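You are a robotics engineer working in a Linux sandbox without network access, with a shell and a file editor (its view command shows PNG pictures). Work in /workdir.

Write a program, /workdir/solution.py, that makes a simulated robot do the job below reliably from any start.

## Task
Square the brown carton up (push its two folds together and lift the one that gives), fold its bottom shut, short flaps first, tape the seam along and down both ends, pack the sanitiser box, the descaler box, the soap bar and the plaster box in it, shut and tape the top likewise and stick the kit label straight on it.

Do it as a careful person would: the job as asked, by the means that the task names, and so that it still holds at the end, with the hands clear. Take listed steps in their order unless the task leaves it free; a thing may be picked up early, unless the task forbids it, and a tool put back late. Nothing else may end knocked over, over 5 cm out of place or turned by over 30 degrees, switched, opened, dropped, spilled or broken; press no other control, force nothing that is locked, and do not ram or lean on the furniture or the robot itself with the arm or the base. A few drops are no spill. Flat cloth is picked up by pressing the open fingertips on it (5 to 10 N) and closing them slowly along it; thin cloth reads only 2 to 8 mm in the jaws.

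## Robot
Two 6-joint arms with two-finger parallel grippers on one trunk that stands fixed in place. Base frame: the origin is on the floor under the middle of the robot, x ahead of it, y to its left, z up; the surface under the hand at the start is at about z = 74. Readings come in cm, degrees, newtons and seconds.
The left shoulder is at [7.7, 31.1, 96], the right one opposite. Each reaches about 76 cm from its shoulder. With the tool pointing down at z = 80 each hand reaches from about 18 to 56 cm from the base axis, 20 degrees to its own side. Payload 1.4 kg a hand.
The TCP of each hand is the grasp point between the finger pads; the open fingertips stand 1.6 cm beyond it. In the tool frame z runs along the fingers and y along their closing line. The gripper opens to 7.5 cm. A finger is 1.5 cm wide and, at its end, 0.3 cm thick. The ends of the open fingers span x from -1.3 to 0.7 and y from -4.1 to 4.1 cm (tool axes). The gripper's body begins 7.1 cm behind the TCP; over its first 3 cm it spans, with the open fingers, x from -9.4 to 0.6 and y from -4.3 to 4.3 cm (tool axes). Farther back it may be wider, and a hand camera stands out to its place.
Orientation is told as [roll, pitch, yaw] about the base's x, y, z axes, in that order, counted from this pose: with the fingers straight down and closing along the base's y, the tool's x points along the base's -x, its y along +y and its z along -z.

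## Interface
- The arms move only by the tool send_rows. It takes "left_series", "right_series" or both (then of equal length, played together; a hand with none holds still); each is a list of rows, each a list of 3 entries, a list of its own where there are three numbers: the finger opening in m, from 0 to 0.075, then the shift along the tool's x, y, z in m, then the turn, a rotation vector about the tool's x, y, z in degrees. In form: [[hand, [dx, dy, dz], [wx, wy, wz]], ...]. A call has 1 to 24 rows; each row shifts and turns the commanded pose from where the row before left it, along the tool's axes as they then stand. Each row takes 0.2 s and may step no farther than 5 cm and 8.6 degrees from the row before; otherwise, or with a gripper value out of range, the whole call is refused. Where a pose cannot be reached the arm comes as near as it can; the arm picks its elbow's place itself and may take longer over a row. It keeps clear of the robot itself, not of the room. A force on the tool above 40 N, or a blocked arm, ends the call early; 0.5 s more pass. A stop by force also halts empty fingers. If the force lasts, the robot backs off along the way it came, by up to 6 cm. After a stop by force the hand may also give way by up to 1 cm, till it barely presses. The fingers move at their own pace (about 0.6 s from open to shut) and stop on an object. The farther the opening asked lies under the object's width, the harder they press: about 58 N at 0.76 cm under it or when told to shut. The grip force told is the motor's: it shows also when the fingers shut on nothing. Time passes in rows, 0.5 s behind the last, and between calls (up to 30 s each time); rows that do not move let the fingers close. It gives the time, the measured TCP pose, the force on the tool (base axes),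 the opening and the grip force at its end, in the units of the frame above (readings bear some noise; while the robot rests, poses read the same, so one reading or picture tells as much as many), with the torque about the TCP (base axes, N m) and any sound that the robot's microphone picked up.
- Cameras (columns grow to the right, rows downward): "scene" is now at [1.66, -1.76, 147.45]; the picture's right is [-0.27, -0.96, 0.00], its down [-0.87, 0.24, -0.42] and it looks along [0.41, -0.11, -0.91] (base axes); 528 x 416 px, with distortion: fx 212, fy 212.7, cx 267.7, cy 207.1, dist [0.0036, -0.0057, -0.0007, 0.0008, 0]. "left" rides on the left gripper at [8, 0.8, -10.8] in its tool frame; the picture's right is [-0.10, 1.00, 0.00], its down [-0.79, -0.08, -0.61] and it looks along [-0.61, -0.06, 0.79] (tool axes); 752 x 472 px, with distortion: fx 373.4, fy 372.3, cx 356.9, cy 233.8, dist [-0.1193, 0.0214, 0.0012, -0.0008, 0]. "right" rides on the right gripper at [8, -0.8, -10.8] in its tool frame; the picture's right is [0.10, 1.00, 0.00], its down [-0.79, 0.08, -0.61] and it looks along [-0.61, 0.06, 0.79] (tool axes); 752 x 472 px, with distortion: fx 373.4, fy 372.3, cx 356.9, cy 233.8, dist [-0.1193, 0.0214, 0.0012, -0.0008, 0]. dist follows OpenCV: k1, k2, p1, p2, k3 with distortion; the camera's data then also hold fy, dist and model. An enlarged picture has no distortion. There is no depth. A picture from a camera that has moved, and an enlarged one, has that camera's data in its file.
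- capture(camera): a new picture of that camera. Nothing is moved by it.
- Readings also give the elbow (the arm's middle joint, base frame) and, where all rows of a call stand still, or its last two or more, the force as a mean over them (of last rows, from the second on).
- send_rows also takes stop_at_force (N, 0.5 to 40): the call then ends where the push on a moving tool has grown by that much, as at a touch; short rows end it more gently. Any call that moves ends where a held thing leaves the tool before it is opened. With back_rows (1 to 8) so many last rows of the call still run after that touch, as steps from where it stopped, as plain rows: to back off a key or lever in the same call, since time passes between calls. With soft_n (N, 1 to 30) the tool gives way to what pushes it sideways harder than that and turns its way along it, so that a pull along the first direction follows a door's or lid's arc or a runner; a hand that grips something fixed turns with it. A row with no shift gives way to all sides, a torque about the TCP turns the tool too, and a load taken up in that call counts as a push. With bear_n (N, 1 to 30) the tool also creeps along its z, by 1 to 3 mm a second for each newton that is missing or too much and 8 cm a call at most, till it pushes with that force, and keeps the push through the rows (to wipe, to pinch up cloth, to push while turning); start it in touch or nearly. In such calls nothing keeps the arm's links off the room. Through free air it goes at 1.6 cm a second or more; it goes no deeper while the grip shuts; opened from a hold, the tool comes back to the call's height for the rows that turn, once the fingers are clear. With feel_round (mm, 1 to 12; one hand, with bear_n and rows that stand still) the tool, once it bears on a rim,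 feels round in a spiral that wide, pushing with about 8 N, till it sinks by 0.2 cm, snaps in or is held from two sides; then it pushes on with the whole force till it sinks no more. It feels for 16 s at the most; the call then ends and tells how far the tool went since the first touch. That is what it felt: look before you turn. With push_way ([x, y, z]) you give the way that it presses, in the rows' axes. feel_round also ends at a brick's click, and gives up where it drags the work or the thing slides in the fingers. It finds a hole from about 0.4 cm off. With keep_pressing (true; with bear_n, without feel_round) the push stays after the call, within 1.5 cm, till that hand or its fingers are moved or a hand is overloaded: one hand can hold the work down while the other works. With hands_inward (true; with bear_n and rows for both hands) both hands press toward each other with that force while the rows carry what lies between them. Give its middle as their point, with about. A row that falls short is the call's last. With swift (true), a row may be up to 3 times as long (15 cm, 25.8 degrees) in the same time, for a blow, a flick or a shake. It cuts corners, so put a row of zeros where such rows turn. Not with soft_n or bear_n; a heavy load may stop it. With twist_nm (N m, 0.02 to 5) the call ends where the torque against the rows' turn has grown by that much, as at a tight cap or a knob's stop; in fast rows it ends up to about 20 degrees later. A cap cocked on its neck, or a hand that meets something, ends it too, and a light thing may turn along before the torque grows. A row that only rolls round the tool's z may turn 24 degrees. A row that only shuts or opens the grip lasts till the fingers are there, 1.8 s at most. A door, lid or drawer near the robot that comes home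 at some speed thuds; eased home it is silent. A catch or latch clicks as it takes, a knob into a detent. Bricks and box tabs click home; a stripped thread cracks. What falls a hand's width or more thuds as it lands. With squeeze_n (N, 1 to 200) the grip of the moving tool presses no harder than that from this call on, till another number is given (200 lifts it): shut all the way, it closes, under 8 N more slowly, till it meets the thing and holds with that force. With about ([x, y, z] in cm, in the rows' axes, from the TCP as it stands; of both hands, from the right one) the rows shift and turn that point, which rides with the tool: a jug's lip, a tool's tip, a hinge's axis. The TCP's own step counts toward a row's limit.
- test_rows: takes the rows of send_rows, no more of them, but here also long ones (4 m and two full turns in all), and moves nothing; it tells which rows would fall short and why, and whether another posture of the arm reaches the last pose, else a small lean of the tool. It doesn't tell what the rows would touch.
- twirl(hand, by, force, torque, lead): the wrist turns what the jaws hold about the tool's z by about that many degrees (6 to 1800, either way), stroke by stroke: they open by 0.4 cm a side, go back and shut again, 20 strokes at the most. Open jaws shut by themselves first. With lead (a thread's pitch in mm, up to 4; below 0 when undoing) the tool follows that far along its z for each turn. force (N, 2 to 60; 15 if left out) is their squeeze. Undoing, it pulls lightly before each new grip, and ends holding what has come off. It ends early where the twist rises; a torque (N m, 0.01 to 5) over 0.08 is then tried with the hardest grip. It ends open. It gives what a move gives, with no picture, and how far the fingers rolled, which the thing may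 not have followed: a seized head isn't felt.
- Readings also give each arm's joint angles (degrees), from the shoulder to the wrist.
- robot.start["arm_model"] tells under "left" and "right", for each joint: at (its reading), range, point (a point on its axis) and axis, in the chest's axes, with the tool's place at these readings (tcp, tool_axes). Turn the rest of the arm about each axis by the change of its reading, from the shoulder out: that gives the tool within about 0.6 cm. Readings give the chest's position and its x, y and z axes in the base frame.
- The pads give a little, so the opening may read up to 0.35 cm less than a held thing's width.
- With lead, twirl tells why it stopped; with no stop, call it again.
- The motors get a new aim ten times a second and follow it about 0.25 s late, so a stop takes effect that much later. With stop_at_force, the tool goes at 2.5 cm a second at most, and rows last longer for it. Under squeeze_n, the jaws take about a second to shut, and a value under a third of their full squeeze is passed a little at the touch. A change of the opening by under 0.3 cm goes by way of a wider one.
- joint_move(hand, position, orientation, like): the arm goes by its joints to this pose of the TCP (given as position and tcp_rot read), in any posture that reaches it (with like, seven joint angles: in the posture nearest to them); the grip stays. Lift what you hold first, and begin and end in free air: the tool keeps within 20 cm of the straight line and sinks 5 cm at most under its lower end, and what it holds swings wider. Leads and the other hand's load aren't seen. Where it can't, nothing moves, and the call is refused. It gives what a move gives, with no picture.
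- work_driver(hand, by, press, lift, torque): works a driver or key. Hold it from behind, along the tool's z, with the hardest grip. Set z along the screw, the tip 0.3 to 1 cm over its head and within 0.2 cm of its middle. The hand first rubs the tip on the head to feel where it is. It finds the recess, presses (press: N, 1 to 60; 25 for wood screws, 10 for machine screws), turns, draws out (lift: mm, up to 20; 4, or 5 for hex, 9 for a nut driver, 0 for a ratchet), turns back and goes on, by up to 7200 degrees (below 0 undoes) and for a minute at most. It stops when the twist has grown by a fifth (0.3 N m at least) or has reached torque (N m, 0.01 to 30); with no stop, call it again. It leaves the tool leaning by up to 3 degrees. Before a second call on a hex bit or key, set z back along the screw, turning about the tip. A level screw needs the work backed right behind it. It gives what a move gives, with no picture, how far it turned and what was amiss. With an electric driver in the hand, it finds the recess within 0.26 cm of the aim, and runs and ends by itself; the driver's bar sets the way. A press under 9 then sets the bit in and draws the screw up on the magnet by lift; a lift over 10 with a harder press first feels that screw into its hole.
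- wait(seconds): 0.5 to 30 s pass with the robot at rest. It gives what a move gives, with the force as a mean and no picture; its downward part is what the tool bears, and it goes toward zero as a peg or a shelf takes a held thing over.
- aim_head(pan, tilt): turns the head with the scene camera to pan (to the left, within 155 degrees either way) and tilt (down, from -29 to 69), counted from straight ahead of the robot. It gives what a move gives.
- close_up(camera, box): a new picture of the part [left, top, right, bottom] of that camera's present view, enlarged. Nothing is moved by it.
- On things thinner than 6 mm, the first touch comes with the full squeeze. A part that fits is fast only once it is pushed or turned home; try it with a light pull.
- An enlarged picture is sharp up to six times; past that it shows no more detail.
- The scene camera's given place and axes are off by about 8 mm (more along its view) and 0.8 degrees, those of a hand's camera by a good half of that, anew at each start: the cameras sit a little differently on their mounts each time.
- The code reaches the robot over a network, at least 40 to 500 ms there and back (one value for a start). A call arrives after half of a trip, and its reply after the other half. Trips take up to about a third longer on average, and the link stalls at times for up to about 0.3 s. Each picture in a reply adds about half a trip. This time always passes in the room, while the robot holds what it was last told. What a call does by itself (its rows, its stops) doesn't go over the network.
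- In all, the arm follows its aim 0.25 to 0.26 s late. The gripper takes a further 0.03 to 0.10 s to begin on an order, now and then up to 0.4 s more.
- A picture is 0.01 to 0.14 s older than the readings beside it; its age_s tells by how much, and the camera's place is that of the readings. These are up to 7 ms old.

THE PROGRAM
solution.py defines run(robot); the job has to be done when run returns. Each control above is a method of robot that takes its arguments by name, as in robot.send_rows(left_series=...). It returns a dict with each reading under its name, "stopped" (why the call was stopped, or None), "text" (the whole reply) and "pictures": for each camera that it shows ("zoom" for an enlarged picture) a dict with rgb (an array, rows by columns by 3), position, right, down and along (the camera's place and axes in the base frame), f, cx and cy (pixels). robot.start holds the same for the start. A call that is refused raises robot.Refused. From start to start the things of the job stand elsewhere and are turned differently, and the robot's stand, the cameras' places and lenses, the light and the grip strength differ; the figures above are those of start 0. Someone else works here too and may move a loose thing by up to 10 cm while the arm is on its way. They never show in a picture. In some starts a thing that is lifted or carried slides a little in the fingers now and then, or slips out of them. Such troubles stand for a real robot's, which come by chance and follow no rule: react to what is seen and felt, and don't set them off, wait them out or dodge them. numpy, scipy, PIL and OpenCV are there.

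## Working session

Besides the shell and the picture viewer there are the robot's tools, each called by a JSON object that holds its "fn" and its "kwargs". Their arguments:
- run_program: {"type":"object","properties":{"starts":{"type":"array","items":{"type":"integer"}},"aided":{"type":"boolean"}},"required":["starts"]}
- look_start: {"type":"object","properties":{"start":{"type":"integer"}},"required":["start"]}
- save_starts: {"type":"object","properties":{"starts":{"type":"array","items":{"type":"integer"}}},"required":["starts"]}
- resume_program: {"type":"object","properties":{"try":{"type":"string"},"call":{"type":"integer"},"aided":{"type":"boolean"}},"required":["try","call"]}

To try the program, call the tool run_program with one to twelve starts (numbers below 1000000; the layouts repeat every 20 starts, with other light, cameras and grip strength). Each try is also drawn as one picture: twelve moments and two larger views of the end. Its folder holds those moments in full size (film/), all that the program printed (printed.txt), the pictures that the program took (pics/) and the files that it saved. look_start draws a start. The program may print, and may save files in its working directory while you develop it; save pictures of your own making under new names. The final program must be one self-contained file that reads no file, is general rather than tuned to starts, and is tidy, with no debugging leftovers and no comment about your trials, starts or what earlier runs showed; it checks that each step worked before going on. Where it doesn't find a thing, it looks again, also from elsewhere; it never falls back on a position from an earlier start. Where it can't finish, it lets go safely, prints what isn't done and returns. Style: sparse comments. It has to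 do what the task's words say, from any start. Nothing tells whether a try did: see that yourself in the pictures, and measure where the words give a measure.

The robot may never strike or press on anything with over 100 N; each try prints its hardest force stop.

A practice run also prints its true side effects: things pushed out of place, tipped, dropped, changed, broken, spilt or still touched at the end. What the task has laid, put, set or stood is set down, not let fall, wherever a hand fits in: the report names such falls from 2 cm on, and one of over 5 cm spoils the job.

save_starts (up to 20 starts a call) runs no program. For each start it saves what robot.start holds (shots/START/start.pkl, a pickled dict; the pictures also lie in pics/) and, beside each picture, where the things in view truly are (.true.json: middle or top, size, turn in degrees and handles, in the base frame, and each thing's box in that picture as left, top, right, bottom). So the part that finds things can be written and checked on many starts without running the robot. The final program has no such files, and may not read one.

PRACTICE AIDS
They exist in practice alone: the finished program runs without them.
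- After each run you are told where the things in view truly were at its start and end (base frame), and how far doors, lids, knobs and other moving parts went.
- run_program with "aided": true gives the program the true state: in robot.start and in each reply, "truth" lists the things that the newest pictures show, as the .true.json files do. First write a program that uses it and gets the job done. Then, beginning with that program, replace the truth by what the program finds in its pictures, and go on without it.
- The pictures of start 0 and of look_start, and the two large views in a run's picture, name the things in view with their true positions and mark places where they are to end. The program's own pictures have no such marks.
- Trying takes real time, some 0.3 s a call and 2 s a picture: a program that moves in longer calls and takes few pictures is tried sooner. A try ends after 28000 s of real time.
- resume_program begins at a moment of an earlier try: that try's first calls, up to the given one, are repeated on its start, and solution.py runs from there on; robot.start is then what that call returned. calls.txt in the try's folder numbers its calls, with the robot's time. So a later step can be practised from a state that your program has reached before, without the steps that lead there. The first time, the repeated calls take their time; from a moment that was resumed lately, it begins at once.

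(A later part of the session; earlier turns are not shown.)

```bash
cd /workdir; cat src/f_watch.py src/g_tube.py
```

```text
# ---------------------------------------------------------------- looking

class Watcher(Mover):
    """The robot with its cameras and what it has last seen."""

    PARK = {name: Way(vec(26, 47 * side, 102), Rz(30 * side) @ Ry(-15) @ DOWN) for name, side in ((LEFT, 1), (RIGHT, -1))}
    PLATE = cuboid(vec(0, 0, 86), np.eye(3), vec(16.5, 31, 3.5))
    HAND_EYE, HAND_GAZE = vec(8, 0, -10.8), frame(vec(-0.61, 0, 0.79), X)
    REGIONS = [(vec(46, -14, TABLE), vec(28, 56, 0)), (vec(42, 16, TABLE), vec(24, 32, 4)),
               (vec(50, -52, TABLE), vec(26, 40, 0))]
    POSTURES = [(-20, 35, 100, 60, 45, 95), (0, 0, 100, 65, 70, 5), (25, -5, 100, 65, 70, -20), (55, 40, 60, 30, 55, 45),
                (45, 55, 70, 5, 55, 50), (55, 45, 80, 10, 50, -15), (50, -5, 155, -30, 70, -95), (15, 35, 80, 50, 55, -30),
                (-5, 30, 85, 70, 70, -70)]
    MOUNT_SPREAD, ZERO_SPREAD = vec(0.6, 0.6, 0.9, 0.7, 0.7, 0.7), vec(0.5, 0.45, 0.45, 1.8, 1.8, 1.8)

    def __init__(self, robot):
        super().__init__(robot)
        self.mount, self.white, self.whole = np.zeros(6), 255.0, None
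        self.carton = self.gun = self.label = self.edge = None
        self.goods, self.board = {}, []
        self.match = 1.0

    def park(self, *names):
        for name in names or HANDS:
            if norm(self.hands[name].goal.p - self.PARK[name].p) > 0.5:
                self.travel(name, self.PARK[name], step=4)
            self.align(name)

    def look(self, centre, half):
        """An enlarged picture from the head, with the robot itself blanked out."""
        box = self.whole.box(cuboid(centre, np.eye(3), half * np.ones(3)))
        view = View(self.call('close_up', camera='scene', box=box)['pictures']['zoom'], self.mount, self.white)
        view.hide([self.PLATE])
        for name, hand in self.hands.items():
            shoulder, elbow = hand.arm.chain(hand.q)[0][:2]
            view.hide(balls=self.balls(name, hand.q, hand.opening) + vec(0, 0, 0, 1.1))
            view.hide(balls=np.c_[np.linspace(shoulder, elbow, 6), np.full(6, 5.5)])
        return view

    def glance(self, name, target):
        """A picture from a hand's camera, taken from above a point."""
        eye = vec(np.clip(target[0] - 6, 28, 42), target[1], TABLE + 34)
        axes = [frame(target - eye, X) @ Rz(roll) @ self.HAND_GAZE.T for roll in range(0, 360, 30)]
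        ways = [Way(eye - R @ self.HAND_EYE, R, grip=7.5) for R in axes]
        self.travel(name, self.choose(name, ways, lambda way: [way]), hold=2)
        height, width = self.robot.start['pictures'][name]['rgb'].shape[:2]
        picture = self.call('close_up', camera=name, box=[0, 0, width, height])['pictures']['zoom']
        self.park(name)
        return View(picture, white=white_of(picture['rgb']))

    def sweep(self):
        """Pictures of the whole table, first from the head and then from the hands."""
        self.park()
        for region in self.REGIONS:
            yield self.look(*region)
        for name, x, y in (LEFT, 30, 5), (LEFT, 50, 10), (LEFT, 36, 32), (RIGHT, 42, -20), (RIGHT, 42, -52):
            yield self.glance(name, vec(x, y, TABLE))

    def seek(self, what, find, half, last=None, views=()):
        """Finds a thing where it last was or else anywhere on the table, and then looks at it closely."""
        found = find(self.look(last.o + 3 * Z, half)) if last else None
        if found and norm(found.o - last.o) < 3:
            return found
        for view in itertools.chain(views, self.sweep()):
            found = find(view)
            if found:
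                return find(self.look(found.o + 3 * Z, half)) or found
        raise Trouble(f'the {what} was not found')

    def calibrate(self):
        """Corrects the head camera's pose and the joints' zeros until the fingertips show where the arms have them."""
        seen, errors = [], np.zeros(18)
        spread = np.r_[self.MOUNT_SPREAD, self.ZERO_SPREAD, self.ZERO_SPREAD]

        def arms(values):
            return {LEFT: Arm(LEFT, values[6:12]), RIGHT: Arm(RIGHT, values[12:])}

        def misses(values):
            true = arms(values)
            found = [(view.remount(values[:6]).project(true[name].pose(q + true[name].offsets)[0]) - pixel) / scale
                     for view, pixel, scale, name, q in seen]
            return np.r_[np.ravel(found) / 0.25, 0.5 * values / spread]
        self.things['unseen'] = [Block(vec(50, 0, TABLE), np.eye(3), vec(50, 100, 8))]
        for name, hand in self.hands.items():
            for q in self.POSTURES:
                self.travel(name, Way(*hand.arm.pose(vec(*q)), grip=0), step=4, hold=2)
                view, arm = self.look(hand.fingertip, vec(6, 6, 0)), arms(errors)[name]
                pixel = find_fingertip(view, *arm.pose(hand.q + arm.offsets), 3.5)
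                if pixel is not None:
                    seen.append((view, pixel, view.scale(hand.p), name, hand.q))
                    errors = optimize.least_squares(misses, np.zeros(18), loss='soft_l1').x
                    self.mount = errors[:6]
            self.park(name)
        del self.things['unseen']
        fit = optimize.least_squares(misses, errors, loss='cauchy')
        if (np.hypot(*fit.fun[:-18].reshape(-1, 2).T) < 2).sum() < 10:
            raise Trouble('the fingertips were not found in the pictures')
        self.mount = fit.x[:6]
        self.left.arm, self.right.arm = arms(fit.x).values()

    def survey(self):
        self.move(**{name: hand.swing(self.PARK[name]) for name, hand in self.hands.items()})
        self.park()
        self.call('aim_head', pan=-12, tilt=60)
        picture = self.call('capture', camera='scene')['pictures']['scene']
        self.white = white_of(picture['rgb'])
        self.whole = View(picture)
        if not self.left.arm.offsets.any():
            self.calibrate()
        self.whole.remount(self.mount)
        table, left, right = (self.look(*region) for region in self.REGIONS)
        self.see_flat([table])
        self.see_gun([right, table])
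        self.see_label([left, table])
        self.board = [self.see_good(name, BOARD, [left, table]) for name in GOODS]
        self.edge = find_edge(table, self.carton)
        self.things['wall'] = [find_wall(right, self.gun).block((0, 30), (-80, 80), (0, 120))]
        table.hide([cuboid(block.centre, block.R, block.half + 1.5) for key in ('carton', 'gun', *GOODS)
                    for block in self.things[key]])
        leaflet = find_leaflet(table)
        if leaflet:
            axes = leaflet.R @ Ry(22)
            self.things['leaflet'] = [Block(leaflet.o + axes @ vec(5, 0, 15), axes, vec(5, 22.5, 16))]

    def keep(self, carton):
        self.carton, self.things['carton'] = carton, carton.blocks()
        return carton

    def see_flat(self, views=()):
        self.match = 0.95
        return self.keep(self.seek('flat carton', find_flat, vec(21, 21, 0), self.carton, views))

    def see_carton(self, *guesses, flaps=(), corners=(), by_tape=False):
        """Fits the carton anew, as whichever of the guesses suits it best."""
        guesses = guesses or [self.carton]
        for half, turns in (19, (0,)), (32, range(-80, 100, 20)):
            fit = CartonFit(self.look(guesses[0].middle, vec(half, half, 6)))
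            carton = max((fit.fit(guess, flaps, corners, guess.yaw + vec(*turns)) for guess in guesses),
                         key=lambda one: fit.score(one) + (by_tape and 10 * fit.tape_score(one)))
            self.match = fit.match(carton)
            if self.match > 0.86:
                return self.keep(carton) if half < 20 else self.refit(carton, flaps)
            self.park()
        raise Trouble('the carton does not look as it should')

    def refit(self, carton, flaps=()):
        return self.keep(CartonFit(self.look(carton.middle, vec(19, 19, 6))).fit(carton, flaps))

    def confirm_carton(self):
        """Just before a touch: the carton must still be where it was seen."""
        fit = CartonFit(self.look(self.carton.middle, vec(21, 21, 6)))
        if fit.match(self.carton) < self.match - 0.07:
            now = fit.fit(self.carton, yaws=[self.carton.yaw])
            if norm(now.o - self.carton.o) > 1.2 or abs(now.yaw - self.carton.yaw) > 6:
                raise Trouble('the carton has been moved')

    def confirm(self, what, find, place, half):
        """Just before a grasp: a thing that shows must not be elsewhere than it was."""
        now = find(self.look(place.o + 3 * Z, half + vec(8, 8, 0)))
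        if now and norm(now.o - place.o) > 1.5:
            raise Trouble(f'the {what} has been moved')

    def keep_gun(self, gun):
        self.gun = gun
        self.things['gun'] = [gun.block((-6.2, 7), (-1.5, 1.5), (-9, 4.6)), gun.block((7, 18.2), (-3, 8), (-9, 5.8)),
                              gun.block((18, 24.6), (-4.6, 1), (-9, 5.4))]
        return gun

    def see_gun(self, views=()):
        return self.keep_gun(self.seek('tape gun', find_gun, vec(20, 20, 0), self.gun, views))

    def see_label(self, views=()):
        self.label = self.seek('label', find_label, vec(12, 12, 5), self.label, views)
        self.things['feeder'] = [self.label.block((-2.2, 9.8), (-6, 6), (-9, LABEL_HEIGHT))]
        return self.label

    def keep_good(self, good):
        self.goods[good.name], self.things[good.name] = good, [good.shape]
        return good

    def see_good(self, name, floor, views=()):
        return self.keep_good(self.seek(name, lambda view: find_good(view, name, floor), vec(9, 9, 0),
                                        self.goods.get(name), views))


class Worker(Watcher):
    """Tries steps again, with the hands brought clear in between."""

    def __init__(self, robot):
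        super().__init__(robot)
        self.rescue, self.attempt = None, 1

    def insist(self, step, *arguments, tries=3):
        self.left.most_lead = self.right.most_lead = Hand.MOST_LEAD
        for self.attempt in range(1, tries + 1):
            try:
                return step(*arguments)
            except Trouble as trouble:
                print(f"{step.__name__.replace('_', ' ')}, try {self.attempt}: {trouble}")
                self.back_off()
        raise Trouble(f"'{step.__name__.replace('_', ' ')}' failed {tries} times")

    def back_off(self):
        """Sets down what is carried, lets go and parks, as far as each of these can be done."""
        rescue, self.rescue = self.rescue, None
        for action, *arguments in ((self.relax,), (rescue or self.relax,), (self.withdraw, LEFT), (self.withdraw, RIGHT),
                                   (self.park, LEFT), (self.park, RIGHT)):
            with contextlib.suppress(Trouble):
                action(*arguments)

    def relax(self):
        self.move(step=1.5, **{name: Way(hand.p, hand.R, 0 * Z if hand.goal.force[2] < 0 else hand.goal.force * Z)
                               for name, hand in self.hands.items()})

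    def withdraw(self, name):
        hand = self.hands[name]
        self.loads[name] = self.loads[name][:0]
        if self.clearance(name, [hand.q], hand.opening, ('arm', 'stand')).min() < 4:
            self.set_grip(name, min(7.5, hand.opening + 1.5))
            self.move(step=1.5, **{name: Way(hand.p - 6 * hand.R[:, 2] + 2 * Z)})

    def go(self, name, ways, **options):
        self.move(**{name: ways}, **options)


# ---------------------------------------------------------------- from the flat carton to a standing tube

def left_fold(tube):
    return Place(tube(-10 - SHORT * cos(tube.corner), 0), tube.yaw)


def thin(toward, angle):
    """Tool axes that lean over the flat side of the fingers."""
    return lean(toward, angle, Rz(90) @ toward)


class Squarer(Worker):
    """Squares the flat carton up and stands it on its top end."""

    FLAT = Place((46, -19), -92)
    BARE = ('table', 'carton', 'arm')

    def __init__(self, robot):
        super().__init__(robot)
        self.spot = None

    def room(self, points, skip=()):
        """How near points come to the things, the board under the goods included."""
        board = [good.block((-6.3, 6.3), (-4.5, 4.5), (-9, BOARD)) for good in self.board]
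        points = np.reshape(points, (-1, 3))
        return min(gaps(np.c_[points, np.zeros(len(points))], board).min(), self.gap(points, skip))

    def inside(self, points):
        """How far the outermost of these points lies behind the table's front edge."""
        return self.edge.local(points)[..., 0].min()

    def grip_card(self, *names):
        self.move(hold=3, squeeze_n=200, **{name: self.hands[name].goal._replace(grip=0) for name in names})
        self.call('wait', seconds=0.5)
        if not all(0.1 < self.hands[name].opening < 0.6 for name in names):
            raise Trouble('a flap is not in the jaws as it should be')

    def postures(self, flat):
        """For each touch on a carton that lay like this, the tool's freest axes and how free they are."""
        at = left_fold(flat)
        out = (at(16, -2) - self.left.arm.base) * vec(1, 1, 0)
        touches = [(LEFT, [(16.5, -10.2, 0.3), (16, -13.3, 2.2)],
                    [thin(Rz(turn) @ at.v, angle) for turn in (-20, -30) for angle in (50, 44, 39)]),
                   (RIGHT, [(22, -12, 0)], [thin(at.v, angle) for angle in (38, 30)]),
                   (LEFT, [(16, -2, 1)], [lean(out, angle, -out) for angle in (30, 38, 44)]),
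                   (RIGHT, [(35.5, -4, 0)], [thin(-at.u, angle) for angle in (20, 10)]),
                   (RIGHT, [(20, -4, 13)], [thin(-at.u, angle) for angle in (18, 28)])]
        for name, spots, options in touches:
            yield max(((min(8, self.ease(name, [tip(at(*spot), R) for spot in spots], self.BARE)), R) for R in options),
                      key=lambda pair: pair[0])

    def flat_ease(self, flat, least=-10):
        """How freely a flat carton that lay here could be opened."""
        at = left_fold(flat)
        ease = min(8, 5 * self.inside([at(22, -14.5), at(36.5, -4)]),
                   4 * self.room(flat.outline((-17.3, 17.3), (-12.2, 12.2)), self.BARE) + 3)
        postures = self.postures(flat)
        for _ in range(5):
            if ease > least:
                ease = min(ease, next(postures)[0])
        return ease

    def best_flat(self):
        best = (-np.inf, None)
        places = [Place((x, y), yaw) for x in range(36, 53) for y in range(-36, -7, 2) for yaw in range(-115, -69, 5)]
        for cost, place in sorted(((0.12 * norm(place.o - self.FLAT.o) + 0.06 * abs(place.yaw - self.FLAT.yaw), place)
                                   for place in places), key=lambda pair: pair[0]):
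            if 8 - cost > best[0]:
                worth = self.flat_ease(self.carton.changed(place), best[0] + cost) - cost
                best = max(best, (worth, place), key=lambda pair: pair[0])
        return self.carton.changed(best[1])

    def lay_out(self):
        """Slides the flat carton to where both hands can work on it."""
        self.park()
        self.see_flat()
        goal = None
        for stroke in range(6):
            ease = self.flat_ease(self.carton) if abs(wrap(self.carton.yaw - self.FLAT.yaw)) < 26 else -np.inf
            if ease > 4:
                return
            goal = goal or self.best_flat()
            if ease > min(5, self.flat_ease(goal) - 3) - stroke:
                return
            self.slide(goal)
            self.see_flat()
        raise Trouble('the flat carton does not slide into place')

    def slide(self, goal):
        """One stroke toward a place, with two fingertips pressed on the flat carton."""
        flat, skip = self.carton, self.BARE

        def path(bulge):
            return [Place(place.o + bulge * sin(180 * t), place.yaw) for t in np.linspace(0, 1, 13)
                    for place in [flat.toward(goal, t)]]

        def free(bulge):
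            gap = [min(self.room(place.outline((-17.3, 17.3), (-12.2, 12.2)), skip), self.inside(place.o) - 8, 2)
                   for place in path(bulge)]
            return min(gap[2:-1]) + np.mean(gap) - 0.03 * norm(bulge)
        places = path(max((vec(x, y, 0) for x in range(-12, 7, 3) for y in range(-9, 10, 3)), key=free))
        places = [place for place in places if abs(place.yaw - flat.yaw) < 58]
        middle = places[len(places) // 2]

        def ways(name, spot, angle, press=0.0):
            toward = middle(*spot) - self.hands[name].arm.base
            R = lean(vec(*toward[:2], 0) + 25 * self.hands[name].arm.side * Y, angle, -X)
            points = [place(*spot, 0.9) for place in places]
            drags = [0.45 * press * unit(b - a + 1e-9) for a, b in zip(points, points[1:])]
            return [tip(point, R, drag - press * Z, 0) for point, drag in zip(points, [ZERO] + drags)]

        def worth(name, spot, angle):
            track = ways(name, spot, angle)
            return (min(10, self.ease(name, track[::3] + track[-1:], skip), 3 * self.inside([w.p for w in track]) - 3)
                    - 0.08 * angle - 0.25 * norm(middle(*spot) - middle.o + 8 * self.hands[name].arm.side * Y))
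        spots = [(a, b) for a in (-14, -10, -6, 2, 6, 10, 14) for b in (-9, -4, 0, 4, 9)]
        best = {name: {spot: max((worth(name, spot, angle), angle) for angle in (20, 30, 42)) for spot in spots}
                for name in HANDS}
        pairs = [(a, b) for a in spots for b in spots if (middle(*a) - middle(*b))[1] > 11
                 and all((place(*a) - place(*b))[1] > 8 for place in places)]
        pair = max(pairs, key=lambda pair: min(best[LEFT][pair[0]][0], best[RIGHT][pair[1]][0])
                   + 0.2 * (best[LEFT][pair[0]][0] + best[RIGHT][pair[1]][0]))
        tracks = {name: ways(name, spot, best[name][spot][1], 7) for name, spot in zip(HANDS, pair)}
        for name, track in tracks.items():
            self.travel(name, Way(track[0].p + 3 * Z, track[0].R, grip=0))
        self.confirm_carton()
        self.move(step=1, hold=1, **{name: [Way(track[0].p), track[0]] for name, track in tracks.items()})
        self.move(step=1.2, hold=2, **{name: track[1:] for name, track in tracks.items()})
        self.move(step=1.5, **{name: [Way(hand.p), Way(hand.p + 5 * Z)] for name, hand in self.hands.items()})
        self.keep(flat.changed(places[-1]))
        self.park()

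    def crack(self):
        """Bends the upper long flap of the bottom end up, so that a finger can pin the one below it."""
        self.lay_out()
        at = left_fold(self.carton)
        _, prying, holding, _, _ = (R for _, R in self.postures(self.carton))
        push, upright = unit(at(16, -2) - at(22, -12)), thin(at.v, 0)

        def hold(force):
            return tip(at(16, -2, 1.5), holding, -11 * Z - force * push)

        def finger(b, z, R, force=ZERO):
            return tip(at(22, b, z), R, force, 0)

        def lifting(angle):
            along, up = np.interp(angle, (0, 35, 65), (5, 3, 2)), np.interp(angle, (0, 13, 80), (0, 3.5, 7))
            force = along * (push * cos(angle) - Z * sin(angle)) + up * (push * sin(angle) + Z * cos(angle))
            return finger(-5 - 6.8 * cos(angle), 0.4 + 6.8 * sin(angle), prying, force)
        self.travel(LEFT, tip(at(16, -2, 4), holding, grip=0))
        self.travel(RIGHT, finger(-13.9, 1.5, upright), hold=2)
        self.settle(*HANDS)
        self.confirm_carton()
        self.touch(RIGHT, finger(-13.9, -1, upright))
        table = at.local(self.right.fingertip)[2]
        self.move(left=tip(at(16, -2, 1.7), holding), step=1)
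        self.move(left=[hold(0), hold(3)], step=0.7)
        for above in 0.3, 0.5:
            self.move(right=[finger(-13.7, table + above, upright), finger(-12.3, table + above, upright, 3 * push)],
                      step=0.5, hold=1)
            edge = at.local(self.right.fingertip)[1]
            if edge > -13.1:
                break
        if not -13.3 < edge < -11.3:
            raise Trouble("the fingertip has not found the flap's edge")
        self.move(right=finger(edge + 0.4, table + 0.1, prying, 5 * push), step=1)
        self.move(right=[lifting(angle) for angle in (6, 13, 20, 28, 36, 44)], step=0.7)
        self.call('wait', seconds=3)
        self.move(right=finger(-12.5, 3.6, prying), step=1)
        self.move(left=[tip(at(16, -2, 1.5), holding), tip(at(10, 0, 8), holding)],
                  right=finger(-14, 8, thin(at.v, 15)), step=2)
        self.park()
        if self.see_carton(self.carton.changed(flaps={PORT: -25}), flaps={PORT: (-60, 0)}).flaps[PORT] > -14:
            raise Trouble('the flap did not come up')

    def open_up(self):
        """Pins the lower layer, pushes the right fold toward the left one and lifts it."""
        self.park()
        seeing = {'flaps': {PORT: (-60, 0)}, 'corners': (3.5, 25, 50, 70, 90)}
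        carton = self.see_carton(**seeing)
        if carton.corner > 45:
            return
        at = left_fold(carton)
        wedge, _, _, low, high = (R for _, R in self.postures(carton))
        push = unit(at(16.5, -9) - at(34, -4))

        def pin(force=ZERO):
            return tip(at(16.5, -10.2, 0.3), wedge, force - 12 * Z)

        def lifting(angle, effort=1.0):
            up, along = push * sin(angle) + Z * cos(angle), push * cos(angle) - Z * sin(angle)
            force = np.interp(angle, (0, 45, 90), (5, 4, 1)) * along + np.interp(angle, (0, 25, 135), (1, 3, 4)) * up
            point = at(20 + 14 * cos(angle) + np.interp(angle, (0, 60), (0, 0.4)), -4,
                       0.35 + 14 * sin(angle) - np.interp(angle, (0, 15, 90), (0.5, 1, 1.5)))
            R = low if angle < 20 else thin(-at.u, 12) if angle < 70 else high
            return tip(point, R, effort * force, 0)
        if carton.corner < 12:
            first = [tip(at(35.5, -4, 4), low, grip=0), tip(at(35.5, -4, 0.1), low), tip(at(34, -4, 0.1), low, 5 * push)]
        else:
            start = lifting(carton.corner, 0)
            first = [start._replace(p=start.p + 3 * at.u + 2 * Z), start._replace(p=start.p + at.u), start]
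        self.travel(LEFT, tip(at(14, -13.3, 8), wedge, grip=0))
        self.travel(RIGHT, first[0])
        self.move(left=tip(at(16, -13.3, 2.2), wedge), right=first[0])
        self.settle(*HANDS)
        self.confirm_carton()
        self.move(left=[tip(at(16.5, -10.2, 1), wedge), pin(10 * Z)], right=first[1], step=1)
        self.move(left=pin(), step=1)
        self.move(left=pin(-3 * push), right=first[2], step=0.5)
        self.move(right=[lifting(angle) for angle in (10, 25, 45, 65, 85, 97) if angle > carton.corner], step=0.8)
        self.call('wait', seconds=3)
        self.move(right=[lifting(angle, 0) for angle in (90, 75, 60, 45)], step=1)
        self.move(left=[tip(at(16.5, -10.2, 0.6), wedge), tip(at(16, -14, 4), wedge)], step=1)
        self.keep(carton.changed(Place(at(10 + SHORT * cos(62), 0), at.yaw), 62))
        self.park()
        if self.see_carton(**seeing).corner < 45:
            raise Trouble('the carton has not opened')

    def choose_spot(self):
        """Where the carton will stand: in good reach of both hands, with room round it."""
        def worth(spot):
            skip = ('carton', 'gun', 'stand')
            free = min(self.room(spot.outline((-12, 12), (-9, 9)), skip) - 1,
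                       self.gap(spot.outline((-14, 4), (-9, 15), 5), skip),
                       self.gap(spot.outline((0, 20), (-4, 4), 8), skip),
                       self.inside(spot(-7.5, 0)))
            return 3 * min(free, 1.5) - 0.3 * norm(spot.o - vec(43, -18, TABLE))
        spots = [Place((x, y), np.interp(y, (-26, -17), (-31, -24))) for x in range(38, 49) for y in range(-27, -14)]
        self.spot = max(spots, key=worth)

    def stand(self):
        """Takes the tube by its bent flap and stands it, bottom end up, on the spot."""
        self.park()
        standing = self.carton.changed(self.spot, stance=INVERTED)
        guesses = [self.carton, standing if self.carton.stance == LYING else self.carton.changed(stance=LYING)]
        tube = self.see_carton(*guesses, flaps={PORT: (-60, 0)})
        if tube.stance == INVERTED:
            return
        out = Z * cos(tube.flaps[PORT]) - Y * sin(tube.flaps[PORT])
        standing = tube.changed(self.spot, stance=INVERTED)
        corners = (tube.solids().reshape(-1, 3) - tube.middle) @ tube.axes

        def poses(lift):
            between = []
            for t in np.linspace(0, 1, 9):
                place = tube.toward(standing, t)
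                R = place.R @ Rx(90 - 90 * t)
                between.append((place(0, 0, lift - (corners @ R[2]).min()), R))
            return [(tube.middle, tube.axes)] + between + [(standing.middle, standing.axes)]
        path = max(map(poses, (2, 4, 6, 9)),
                   key=lambda path: min(1.5, self.room([p + corners @ R.T for p, R in path[2:-2]], ('carton',))))

        def ways(slant, shift):
            pinch = shift * X + SHORT * vec(cos(tube.corner), sin(tube.corner), 0) + 5.05 * Z + 4.6 * out
            axes = frame(X * sin(slant) - out * cos(slant), -X)
            held = [Way(p + R @ pinch, R @ axes, grip=0) for p, R in path]
            clear = [Way(p + R @ (pinch + 3.5 * out - 5 * axes[:, 2]), R @ axes, grip=4) for p, R in (path[0], path[-1])]
            return clear[:1] + held + clear[1:]
        name, *grasp = max(itertools.product(HANDS, (60, 50, 40, 30, 20, 0), (-3, -6.5)),
                           key=lambda option: self.ease(option[0], ways(*option[1:]), ('carton', 'arm')))
        before, first, *carried, last, after = ways(*grasp)
        self.travel(name, before)
        self.confirm_carton()
        self.go(name, first._replace(grip=4), step=1.5, hold=2)
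        self.settle(name)
        self.grip_card(name)
        self.go(name, carried, step=2, hold=2)
        self.settle(name)
        self.go(name, raised(last, -0.4), step=0.7, hold=2)
        self.set_grip(name, 4)
        self.go(name, after, step=1.5)
        self.keep(standing)
        self.park()
        if self.see_carton(standing, tube, flaps={PORT: (-60, 0)}).stance != INVERTED:
            raise Trouble('the tube does not stand')
```

```bash
cd /workdir; cat src/h_flaps.py
```

```text
# ---------------------------------------------------------------- flaps

class Flap:
    """A flap at the carton's upper end, about one point of its hinge."""

    def __init__(self, carton, side, shift=0.0):
        across, sign = Rz(carton.corner) @ carton.u, 1 if side in (PORT, FAR) else -1
        self.along, offset, drop = (carton.u, SHORT * across, 0) if side % 2 else (across, LONG * carton.u, 0.35)
        self.inward = sign * Rz(-90 if side % 2 else 90) @ self.along
        self.hinge = carton(0, 0, carton.rim - drop) + shift * self.along + sign * offset

    def out(self, angle):
        return self.inward * sin(angle) + Z * cos(angle)

    def normal(self, angle):
        return self.out(angle + 90)

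    def point(self, angle, r, gap=0.0):
        return self.hinge + r * self.out(angle) - gap * self.normal(angle)

    def angle(self, fingertip):
        inward, up = (fingertip - self.hinge) @ self.inward, fingertip[2] - self.hinge[2]
        return np.degrees(np.arctan2(inward, up) + np.arcsin(0.5 / max(1, np.hypot(inward, up))))

    def pinch(self, slant, angle, back=0.0, force=ZERO, grip=None, facing=1):
        R = frame(self.along * sin(slant) - self.out(angle) * cos(slant), -facing * self.along)
        p = self.point(angle, 4.6 + back / 3) - back * R[:, 2]
        return Way(p, R, force, np.cross(self.hinge - p, force), grip)

    def approach(self, axes, angle):
        return [tip(self.point(angle, r, 3), axes(angle), grip=0) for r in (9, 5.3)]

    def stroke(self, axes, start, end):
        return self.approach(axes, start) + [tip(self.point(a, 5.3), axes(a)) for a in np.linspace(start, end, 5)]

    def retreat(self, axes, angle):
        path = ((90, 5.3, 0.5), (75, 5.3, 1.5), (45, 5.3, 3.5), (20, 8, 3)) if angle >= 90 else ((0, 5.3, 2), (-10, 8, 3))
        return [tip(self.point(*at), axes(at[0])) for at in path]


def leaning(along, azimuth, first, last=None):
    """Tool axes for each angle of a flap, with the lean going from a first to a last one."""
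    return lambda angle: lean(Rz(azimuth) @ along, np.interp(angle, (10, 70), (first, last or first)), -along)


def steady(R):
    return lambda angle: R


class Folder(Squarer):
    """Folds the flaps of the standing carton, and moves it or turns it over."""

    SHUT = 77
    SLANTS = (0, 0.55), (0.25, 0.5), (0.4, 0.4), (0.5, 0.3), (0.25, 0.9), (0.8, 0.6), (0.8, 1.2), (1.4, 1.4)

    def true_up(self):
        """Takes both long flaps and pushes the two folds together, far past square: the walls spring back."""
        self.park()
        seeing = {'flaps': {PORT: (-60, 0), STARBOARD: (-20, 10)}, 'corners': (40, 55, 70, 85, 100)}
        carton = self.see_carton(**seeing)
        if carton.corner > 85:
            return
        sides, bends, end = {LEFT: PORT, RIGHT: STARBOARD}, {LEFT: -22, RIGHT: -10}, 137

        def way(name, slant, place, corner, effort=0.0, back=0.0, grip=None):
            push = -self.hands[name].arm.side * effort * Rz(corner) @ place.v
            angle = carton.flaps[sides[name]] if place is carton else bends[name]
            pinch = Flap(carton.changed(place, corner), sides[name], 0.5).pinch(slant, angle, back, push, grip)
            return pinch._replace(torque=pinch.torque - SHORT * effort * Z)
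        first, last = (carton, carton.corner), (self.spot, 90)
        stations = [(carton.toward(self.spot, t), carton.corner + t * (end - carton.corner), 1.5 + 3.5 * t)
                    for t in np.linspace(0.2, 1, 5)]
        slants = {name: self.choose(name, options, lambda slant: [
            way(name, slant, *station) for station in ((*first, 0, 7), first, *stations[::2], (*last, 0, 7))],
            ('carton', 'arm')) for name, options in ((LEFT, (50, 60, 40)), (RIGHT, (0, 15, -15, 30)))}

        def both(*stations, **options):
            self.move(**{name: [way(name, slants[name], *station) for station in stations] for name in HANDS}, **options)
        for name in HANDS:
            self.travel(name, way(name, slants[name], *first, 0, 7, 4.5))
        self.confirm_carton()
        both((*first, 0, 3.5), step=2)
        self.settle(*HANDS)
        both(first, step=1.5)
        self.settle(*HANDS)
        self.grip_card(*HANDS)
        both(*stations, step=1, hold=1)
        for effort in 6.5, 8, 9.5:
            lags = [hand.goal.p - hand.p for hand in (self.left, self.right)]
            if (lags[0] - lags[1]) @ Rz(end) @ self.spot.v < 1.2:
                break
            both((self.spot, end, effort), step=1, hold=1)
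        self.call('wait', seconds=5)
        both((self.spot, (end + 90) / 2, 1), last, step=1, hold=1)
        both((*last, 0, 0, 5), hold=3)
        both((*last, 0, 7), step=2)
        self.keep(carton.changed(self.spot, 90))
        self.park()
        if self.see_carton(**seeing).corner < 83:
            raise Trouble('the carton has not come square')

    def see_standing(self, **options):
        """Sees the carton, and first brings it back if it has left its spot."""
        self.park()
        for _ in range(3):
            carton = self.see_carton(**options)
            if norm(carton.o - self.spot.o) < 3.5 and abs(wrap(carton.yaw - self.spot.yaw)) < 9:
                return carton
            upright = [side for side in (PORT, FAR, STARBOARD) if abs(carton.flaps[side]) < 35]
            if upright:
                self.drag(upright)
            else:
                self.carry()
        raise Trouble('the carton does not stay on its spot')

    def drag(self, sides):
        """Slides the carton onto its spot by one of these flaps."""
        carton = self.carton

        def ways(side, slant, facing):
            flaps = [Flap(carton.changed(carton.toward(self.spot, t)), side) for t in (0, 0, 0.25, 0.5, 0.75, 1, 1)]
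            return [flap.pinch(slant, carton.flaps[side], back, grip=grip, facing=facing)
                    for flap, back, grip in zip(flaps, (7, 0, 0, 0, 0, 0, 7), (4, 4, 0, 0, 0, 0, 4))]
        name, *grasp = max(itertools.product(HANDS, sides, (0, 20, -20, 40, -40, 55), (1, -1)),
                           key=lambda option: self.ease(option[0], ways(*option[1:]), ('carton', 'arm')))
        before, first, *carried, after = ways(*grasp)
        self.travel(name, before)
        self.confirm_carton()
        self.go(name, first, step=2)
        self.settle(name)
        self.grip_card(name)
        self.go(name, [raised(way, 0.4) for way in carried], step=1.2, hold=2)
        self.set_grip(name, 4)
        self.go(name, after, step=2)
        self.keep(carton.changed(self.spot))
        self.park(name)

    def carry(self, turn=0):
        """Lifts the carton between two fingertips and sets it on its spot; spinning them turns it upright."""
        carton, spot = self.carton, self.spot
        centre = carton.middle + 1.15 * carton.axes[:, 2] * (-1 if carton.stance == INVERTED else 1)
        start, height = Place(centre, carton.yaw), centre[2] - TABLE
        rolls = np.linspace(-0.545 * turn, 0.545 * turn, 1 + abs(turn) // 45)
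        high, low = (18.5, 6) if turn else (height + 2, height - 0.3)
        path = [(start, high, roll) for roll in rolls] + [(start.toward(spot, t), high - 1, rolls[-1]) for t in (0.5, 1)]
        first, last = (start, height, rolls[0]), (spot, low, rolls[-1])
        steer = {name: ZERO for name in HANDS}

        def way(name, slant, place, z, roll, force=5.0, gap=0.0):
            arm = self.hands[name].arm
            point, inward = place(0, -arm.side * (7.35 + gap), z), arm.side * place.v
            R = frame(inward + slant[0] * place.u - slant[1] * Z, -X)
            for _ in range(4):
                R = R @ Rz(arm.side * (roll - arm.solve(point - 1.4 * R[:, 2], R)[0][5]))
            return tip(point, R, force * inward + (force > 0) * steer[name], 0)
        slants = {name: self.choose(name, self.SLANTS, lambda slant: [
            way(name, slant, place, z, 0.95 * roll, 0, gap) for place, z, roll in (first, *path, last)
            for gap in (0, 4)], ('carton', 'arm'))
            for name in HANDS}

        def both(*stations, **options):
            self.move(**{name: [way(name, slants[name], *station) for station in stations] for name in HANDS}, **options)

        def level():
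            """Two soft arms that press on each other slide apart unless each is pushed back in line."""
            for name, hand in self.hands.items():
                lag = hand.goal.p - hand.p
                steer[name] = np.clip(0.7 * steer[name] + 0.9 * (lag - (lag @ carton.v) * carton.v), -3.5, 3.5)
        for name in HANDS:
            self.travel(name, way(name, slants[name], start, height + 4, rolls[0], 0, 6))
        self.confirm_carton()
        both((*first, 0, 3), step=2)
        self.settle(*HANDS)
        both((*first, 0), step=1)
        both(first, step=0.7, hold=2)
        self.rescue = lambda: self.move(step=1, **{name: Way(vec(*hand.p[:2], TABLE + 10.5), force=hand.goal.force)
                                                  for name, hand in self.hands.items()})
        for station in ((start, (height + high) / 2, rolls[0]), path[0], *path, last):
            both(station, step=2 if station[1] == high else 1)
            level()
        self.rescue = None
        both((*last, 0), step=1)
        both((*last, 0, 4), (spot, low + 5, rolls[-1], 0, 6.5), step=1.5)
        self.keep(Carton(UPRIGHT, (*spot.o[:2], spot.yaw, 90, 0, 0, 0, 0)) if turn else carton.changed(spot))
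        self.park()

    def turn_over(self):
        turns = {INVERTED: 180, FACING: 90, AVERTED: -90, UPRIGHT: 0}
        self.park()
        for _ in range(3):
            guesses = [Carton(stance, (*self.carton.values[:3], 90, *[90 * (stance == INVERTED)] * 4)) for stance in turns]
            stance = self.see_carton(*guesses, by_tape=True).stance
            if stance == UPRIGHT:
                return
            self.carry(turns[stance])
        raise Trouble('the carton has not turned over')

    @contextlib.contextmanager
    def holding(self, name, side, bent):
        """Holds the carton by one flap, and gives the way that does so against a force."""
        flap, angle = Flap(self.carton, side, 2 if side == PORT else -1), self.carton.flaps[side]
        pinch, slants = flap.pinch, (40, 50, 60) if side == PORT else (20, 30, 40, 50)
        slant = self.choose(name, slants, lambda slant: [pinch(slant, angle, 7), pinch(slant, bent)], ('carton', 'arm'))
        self.travel(name, pinch(slant, angle, 7, grip=4))
        self.confirm_carton()
        self.go(name, pinch(slant, angle), step=2)
        self.settle(name)
        self.grip_card(name)
        self.go(name, pinch(slant, bent, force=-5 * Z), step=1)
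        self.refit(self.carton.changed(flaps={side: bent}))
        yield lambda force: pinch(slant, bent, force=force - 5 * Z)
        self.park(OTHER[name])
        self.go(name, pinch(slant, bent))
        self.set_grip(name, 4)
        self.go(name, pinch(slant, bent, 7), step=2)
        self.park(name)

    def press(self, name, flap, axes, angle, end, force, brace, r=5.3):
        """Bends a flap stage by stage, harder where it lags, while the other hand takes up the push."""
        steer = 0.0
        for _ in range(12):
            goal, way = min(angle + 24, end), min(90, angle + 14)
            point = flap.point(goal, np.interp(goal, (90, 130), (r, r - 1)), 0.5) + steer * flap.along
            self.move(step=0.6, **{name: tip(point, axes(goal), force * flap.normal(way)),
                                   OTHER[name]: brace(force * cos(way))})
            now = flap.angle(self.hands[name].fingertip)
            if now > end - 5 or 136 < now < angle + 1:
                return
            steer = np.clip(0.7 * steer - 0.6 * (self.hands[name].fingertip - flap.hinge) @ flap.along, -2, 2)
            if now < min(angle + 10, end):
                force += 1.2
            angle = max(now, angle)
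        if angle < end - 20:
            raise Trouble('a flap does not give')

    def fold(self, name, flap, options, start, end, hold, force=4.5, seconds=5):
        axes = self.choose(name, options, lambda axes: flap.stroke(axes, start, end), ('carton', 'arm'))
        above, behind = flap.approach(axes, start)
        self.travel(name, above)
        self.go(name, behind, step=2)
        self.settle(name)
        self.go(name, tip(flap.point(start, 5.3, 0.5), axes(start)), step=1)
        self.press(name, flap, axes, start if start < -25 else max(0, start), end, force,
                   lambda push: hold(-push * flap.inward))
        self.call('wait', seconds=seconds)
        self.go(name, flap.retreat(axes, end), step=1.5)

    def splay(self):
        """Bends the near flap outward, to make room for the hand in the carton."""
        ranges = {NEAR: (-100, 100), FAR: (-15, 15)}
        carton = self.see_standing(flaps=ranges)
        if carton.flaps[NEAR] < -55:
            return
        with self.holding(RIGHT, FAR, 0) as hold:
            flap = Flap(self.carton, NEAR, 1)
            flap.inward = -flap.inward
            options = [leaning(-carton.v, azimuth, first, last) for last in (20, 28, 35)
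                       for azimuth, first in ((10, 30), (20, 38), (30, 45))]
            self.fold(LEFT, flap, options, -carton.flaps[NEAR], 110,
                      lambda force: hold(force / 2 - 4 * Z))
            self.keep(self.carton.changed(flaps={NEAR: -72}))
        if self.see_carton(flaps=ranges).flaps[NEAR] > -55:
            raise Trouble('the near flap has not bent outward')

    def start_near_flap(self):
        """Bends the near flap halfway in; from then on it keeps the walls square."""
        ranges = {NEAR: (-100, 100), PORT: (-50, 10), FAR: (-15, 15)}
        carton = self.see_standing(flaps=ranges)
        angle, u = carton.flaps[NEAR], carton.u
        if angle > 30:
            return
        with self.holding(RIGHT, FAR, 0) as hold:
            if angle < -25:
                options = [steady(thin(Rz(azimuth) @ u, slant)) for slant, azimuth in ((52, -15), (58, -25), (58, -40), (62, -55))]
                self.fold(LEFT, Flap(self.carton, NEAR, 2), options, angle, 30, hold, force=3.5)
                self.keep(self.carton.changed(flaps={NEAR: 0}))
            self.fold(LEFT, Flap(self.carton, NEAR), [leaning(u, -15, 52, 40), leaning(u, -25, 55, 45)], -5, 125, hold)
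            self.keep(self.carton.changed(flaps={NEAR: 70}))
        if self.see_carton(flaps=ranges).flaps[NEAR] < 30:
            raise Trouble('the near flap has not bent inward')

    def shut_short_flaps(self):
        """Bends both short flaps far down into the carton, so that they spring back no more than level."""
        ranges = {NEAR: (-100, 100), PORT: (-50, 10), FAR: (-15, 100)}
        carton = self.see_standing(flaps=ranges)
        far, u = carton.flaps[FAR], carton.u
        with self.holding(LEFT, PORT, -30 if carton.stance == INVERTED else -15) as hold:
            self.fold(RIGHT, Flap(self.carton, NEAR), [leaning(u, 15, 15)], 60, 150, hold, seconds=12)
            self.keep(self.carton.changed(flaps={NEAR: 88}))
            if far < self.SHUT:
                options = [leaning(u, azimuth, slant, 24) for slant, azimuth in ((30, 0), (38, 8), (45, 12), (52, 15))]
                self.fold(RIGHT, Flap(self.carton, FAR), options, far - 10, 150, hold, seconds=12)
                self.keep(self.carton.changed(flaps={FAR: 88}))
        if min(self.see_carton(flaps=ranges).flaps[[NEAR, FAR]]) < self.SHUT:
            raise Trouble('a short flap stands too high')

    def bend_long_flap(self, name):
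        """Bends the long flap on this hand's side down, with the other hand against the opposite wall."""
        other, ranges = OTHER[name], {PORT: (-50, 80), STARBOARD: (-20, 80)}
        carton = self.see_standing(flaps=ranges)
        u, v, sides = carton.u, carton.v, {LEFT: PORT, RIGHT: STARBOARD}
        flap, opposite = Flap(carton, sides[name], -2), Flap(carton, sides[other], -2)
        start = carton.flaps[sides[name]] - 10
        if start > 28:
            return
        options = {LEFT: [frame(-k * v + j * u - Z, -u) for k, j in ((0.6, 0.7), (0.7, 1), (0.9, 1.3))],
                   RIGHT: [frame(0.6 * v + 0.25 * u - Z, -X)]}

        def wall(R, force=0.0, gap=0.6, z=-1.2):
            return tip(opposite.point(0, z, gap), R, force * opposite.inward, 0)
        axes = self.choose(name, map(steady, options[name]), lambda axes: flap.stroke(axes, start, 90), ('carton', 'arm'))
        R = self.choose(other, options[other], lambda R: [wall(R, 0, 5, 7), wall(R)], ('carton', 'arm'))
        above, behind = flap.approach(axes, start)
        self.travel(name, above)
        self.travel(other, wall(R, 0, 6, 8))
        self.confirm_carton()
        self.move(step=2, **{name: behind, other: wall(R, 0, 4)})
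        self.settle(*HANDS)
        self.move(step=1, **{name: tip(flap.point(start, 5.3, 0.5), axes(0)), other: wall(R)})
        self.press(name, flap, axes, start + 15, 90, 6.5, lambda push: wall(R, push), r=5.8)
        self.call('wait', seconds=3)
        self.move(step=1.5, **{name: flap.retreat(axes, 90), other: [wall(R, 0, 4)] * 3 + [wall(R, 0, 6, 7)]})
        self.keep(carton.changed(flaps={sides[name]: 52}))
        self.park()
        if self.see_carton(flaps=ranges).flaps[sides[name]] < 38:
            raise Trouble('a long flap has not bent down')
```

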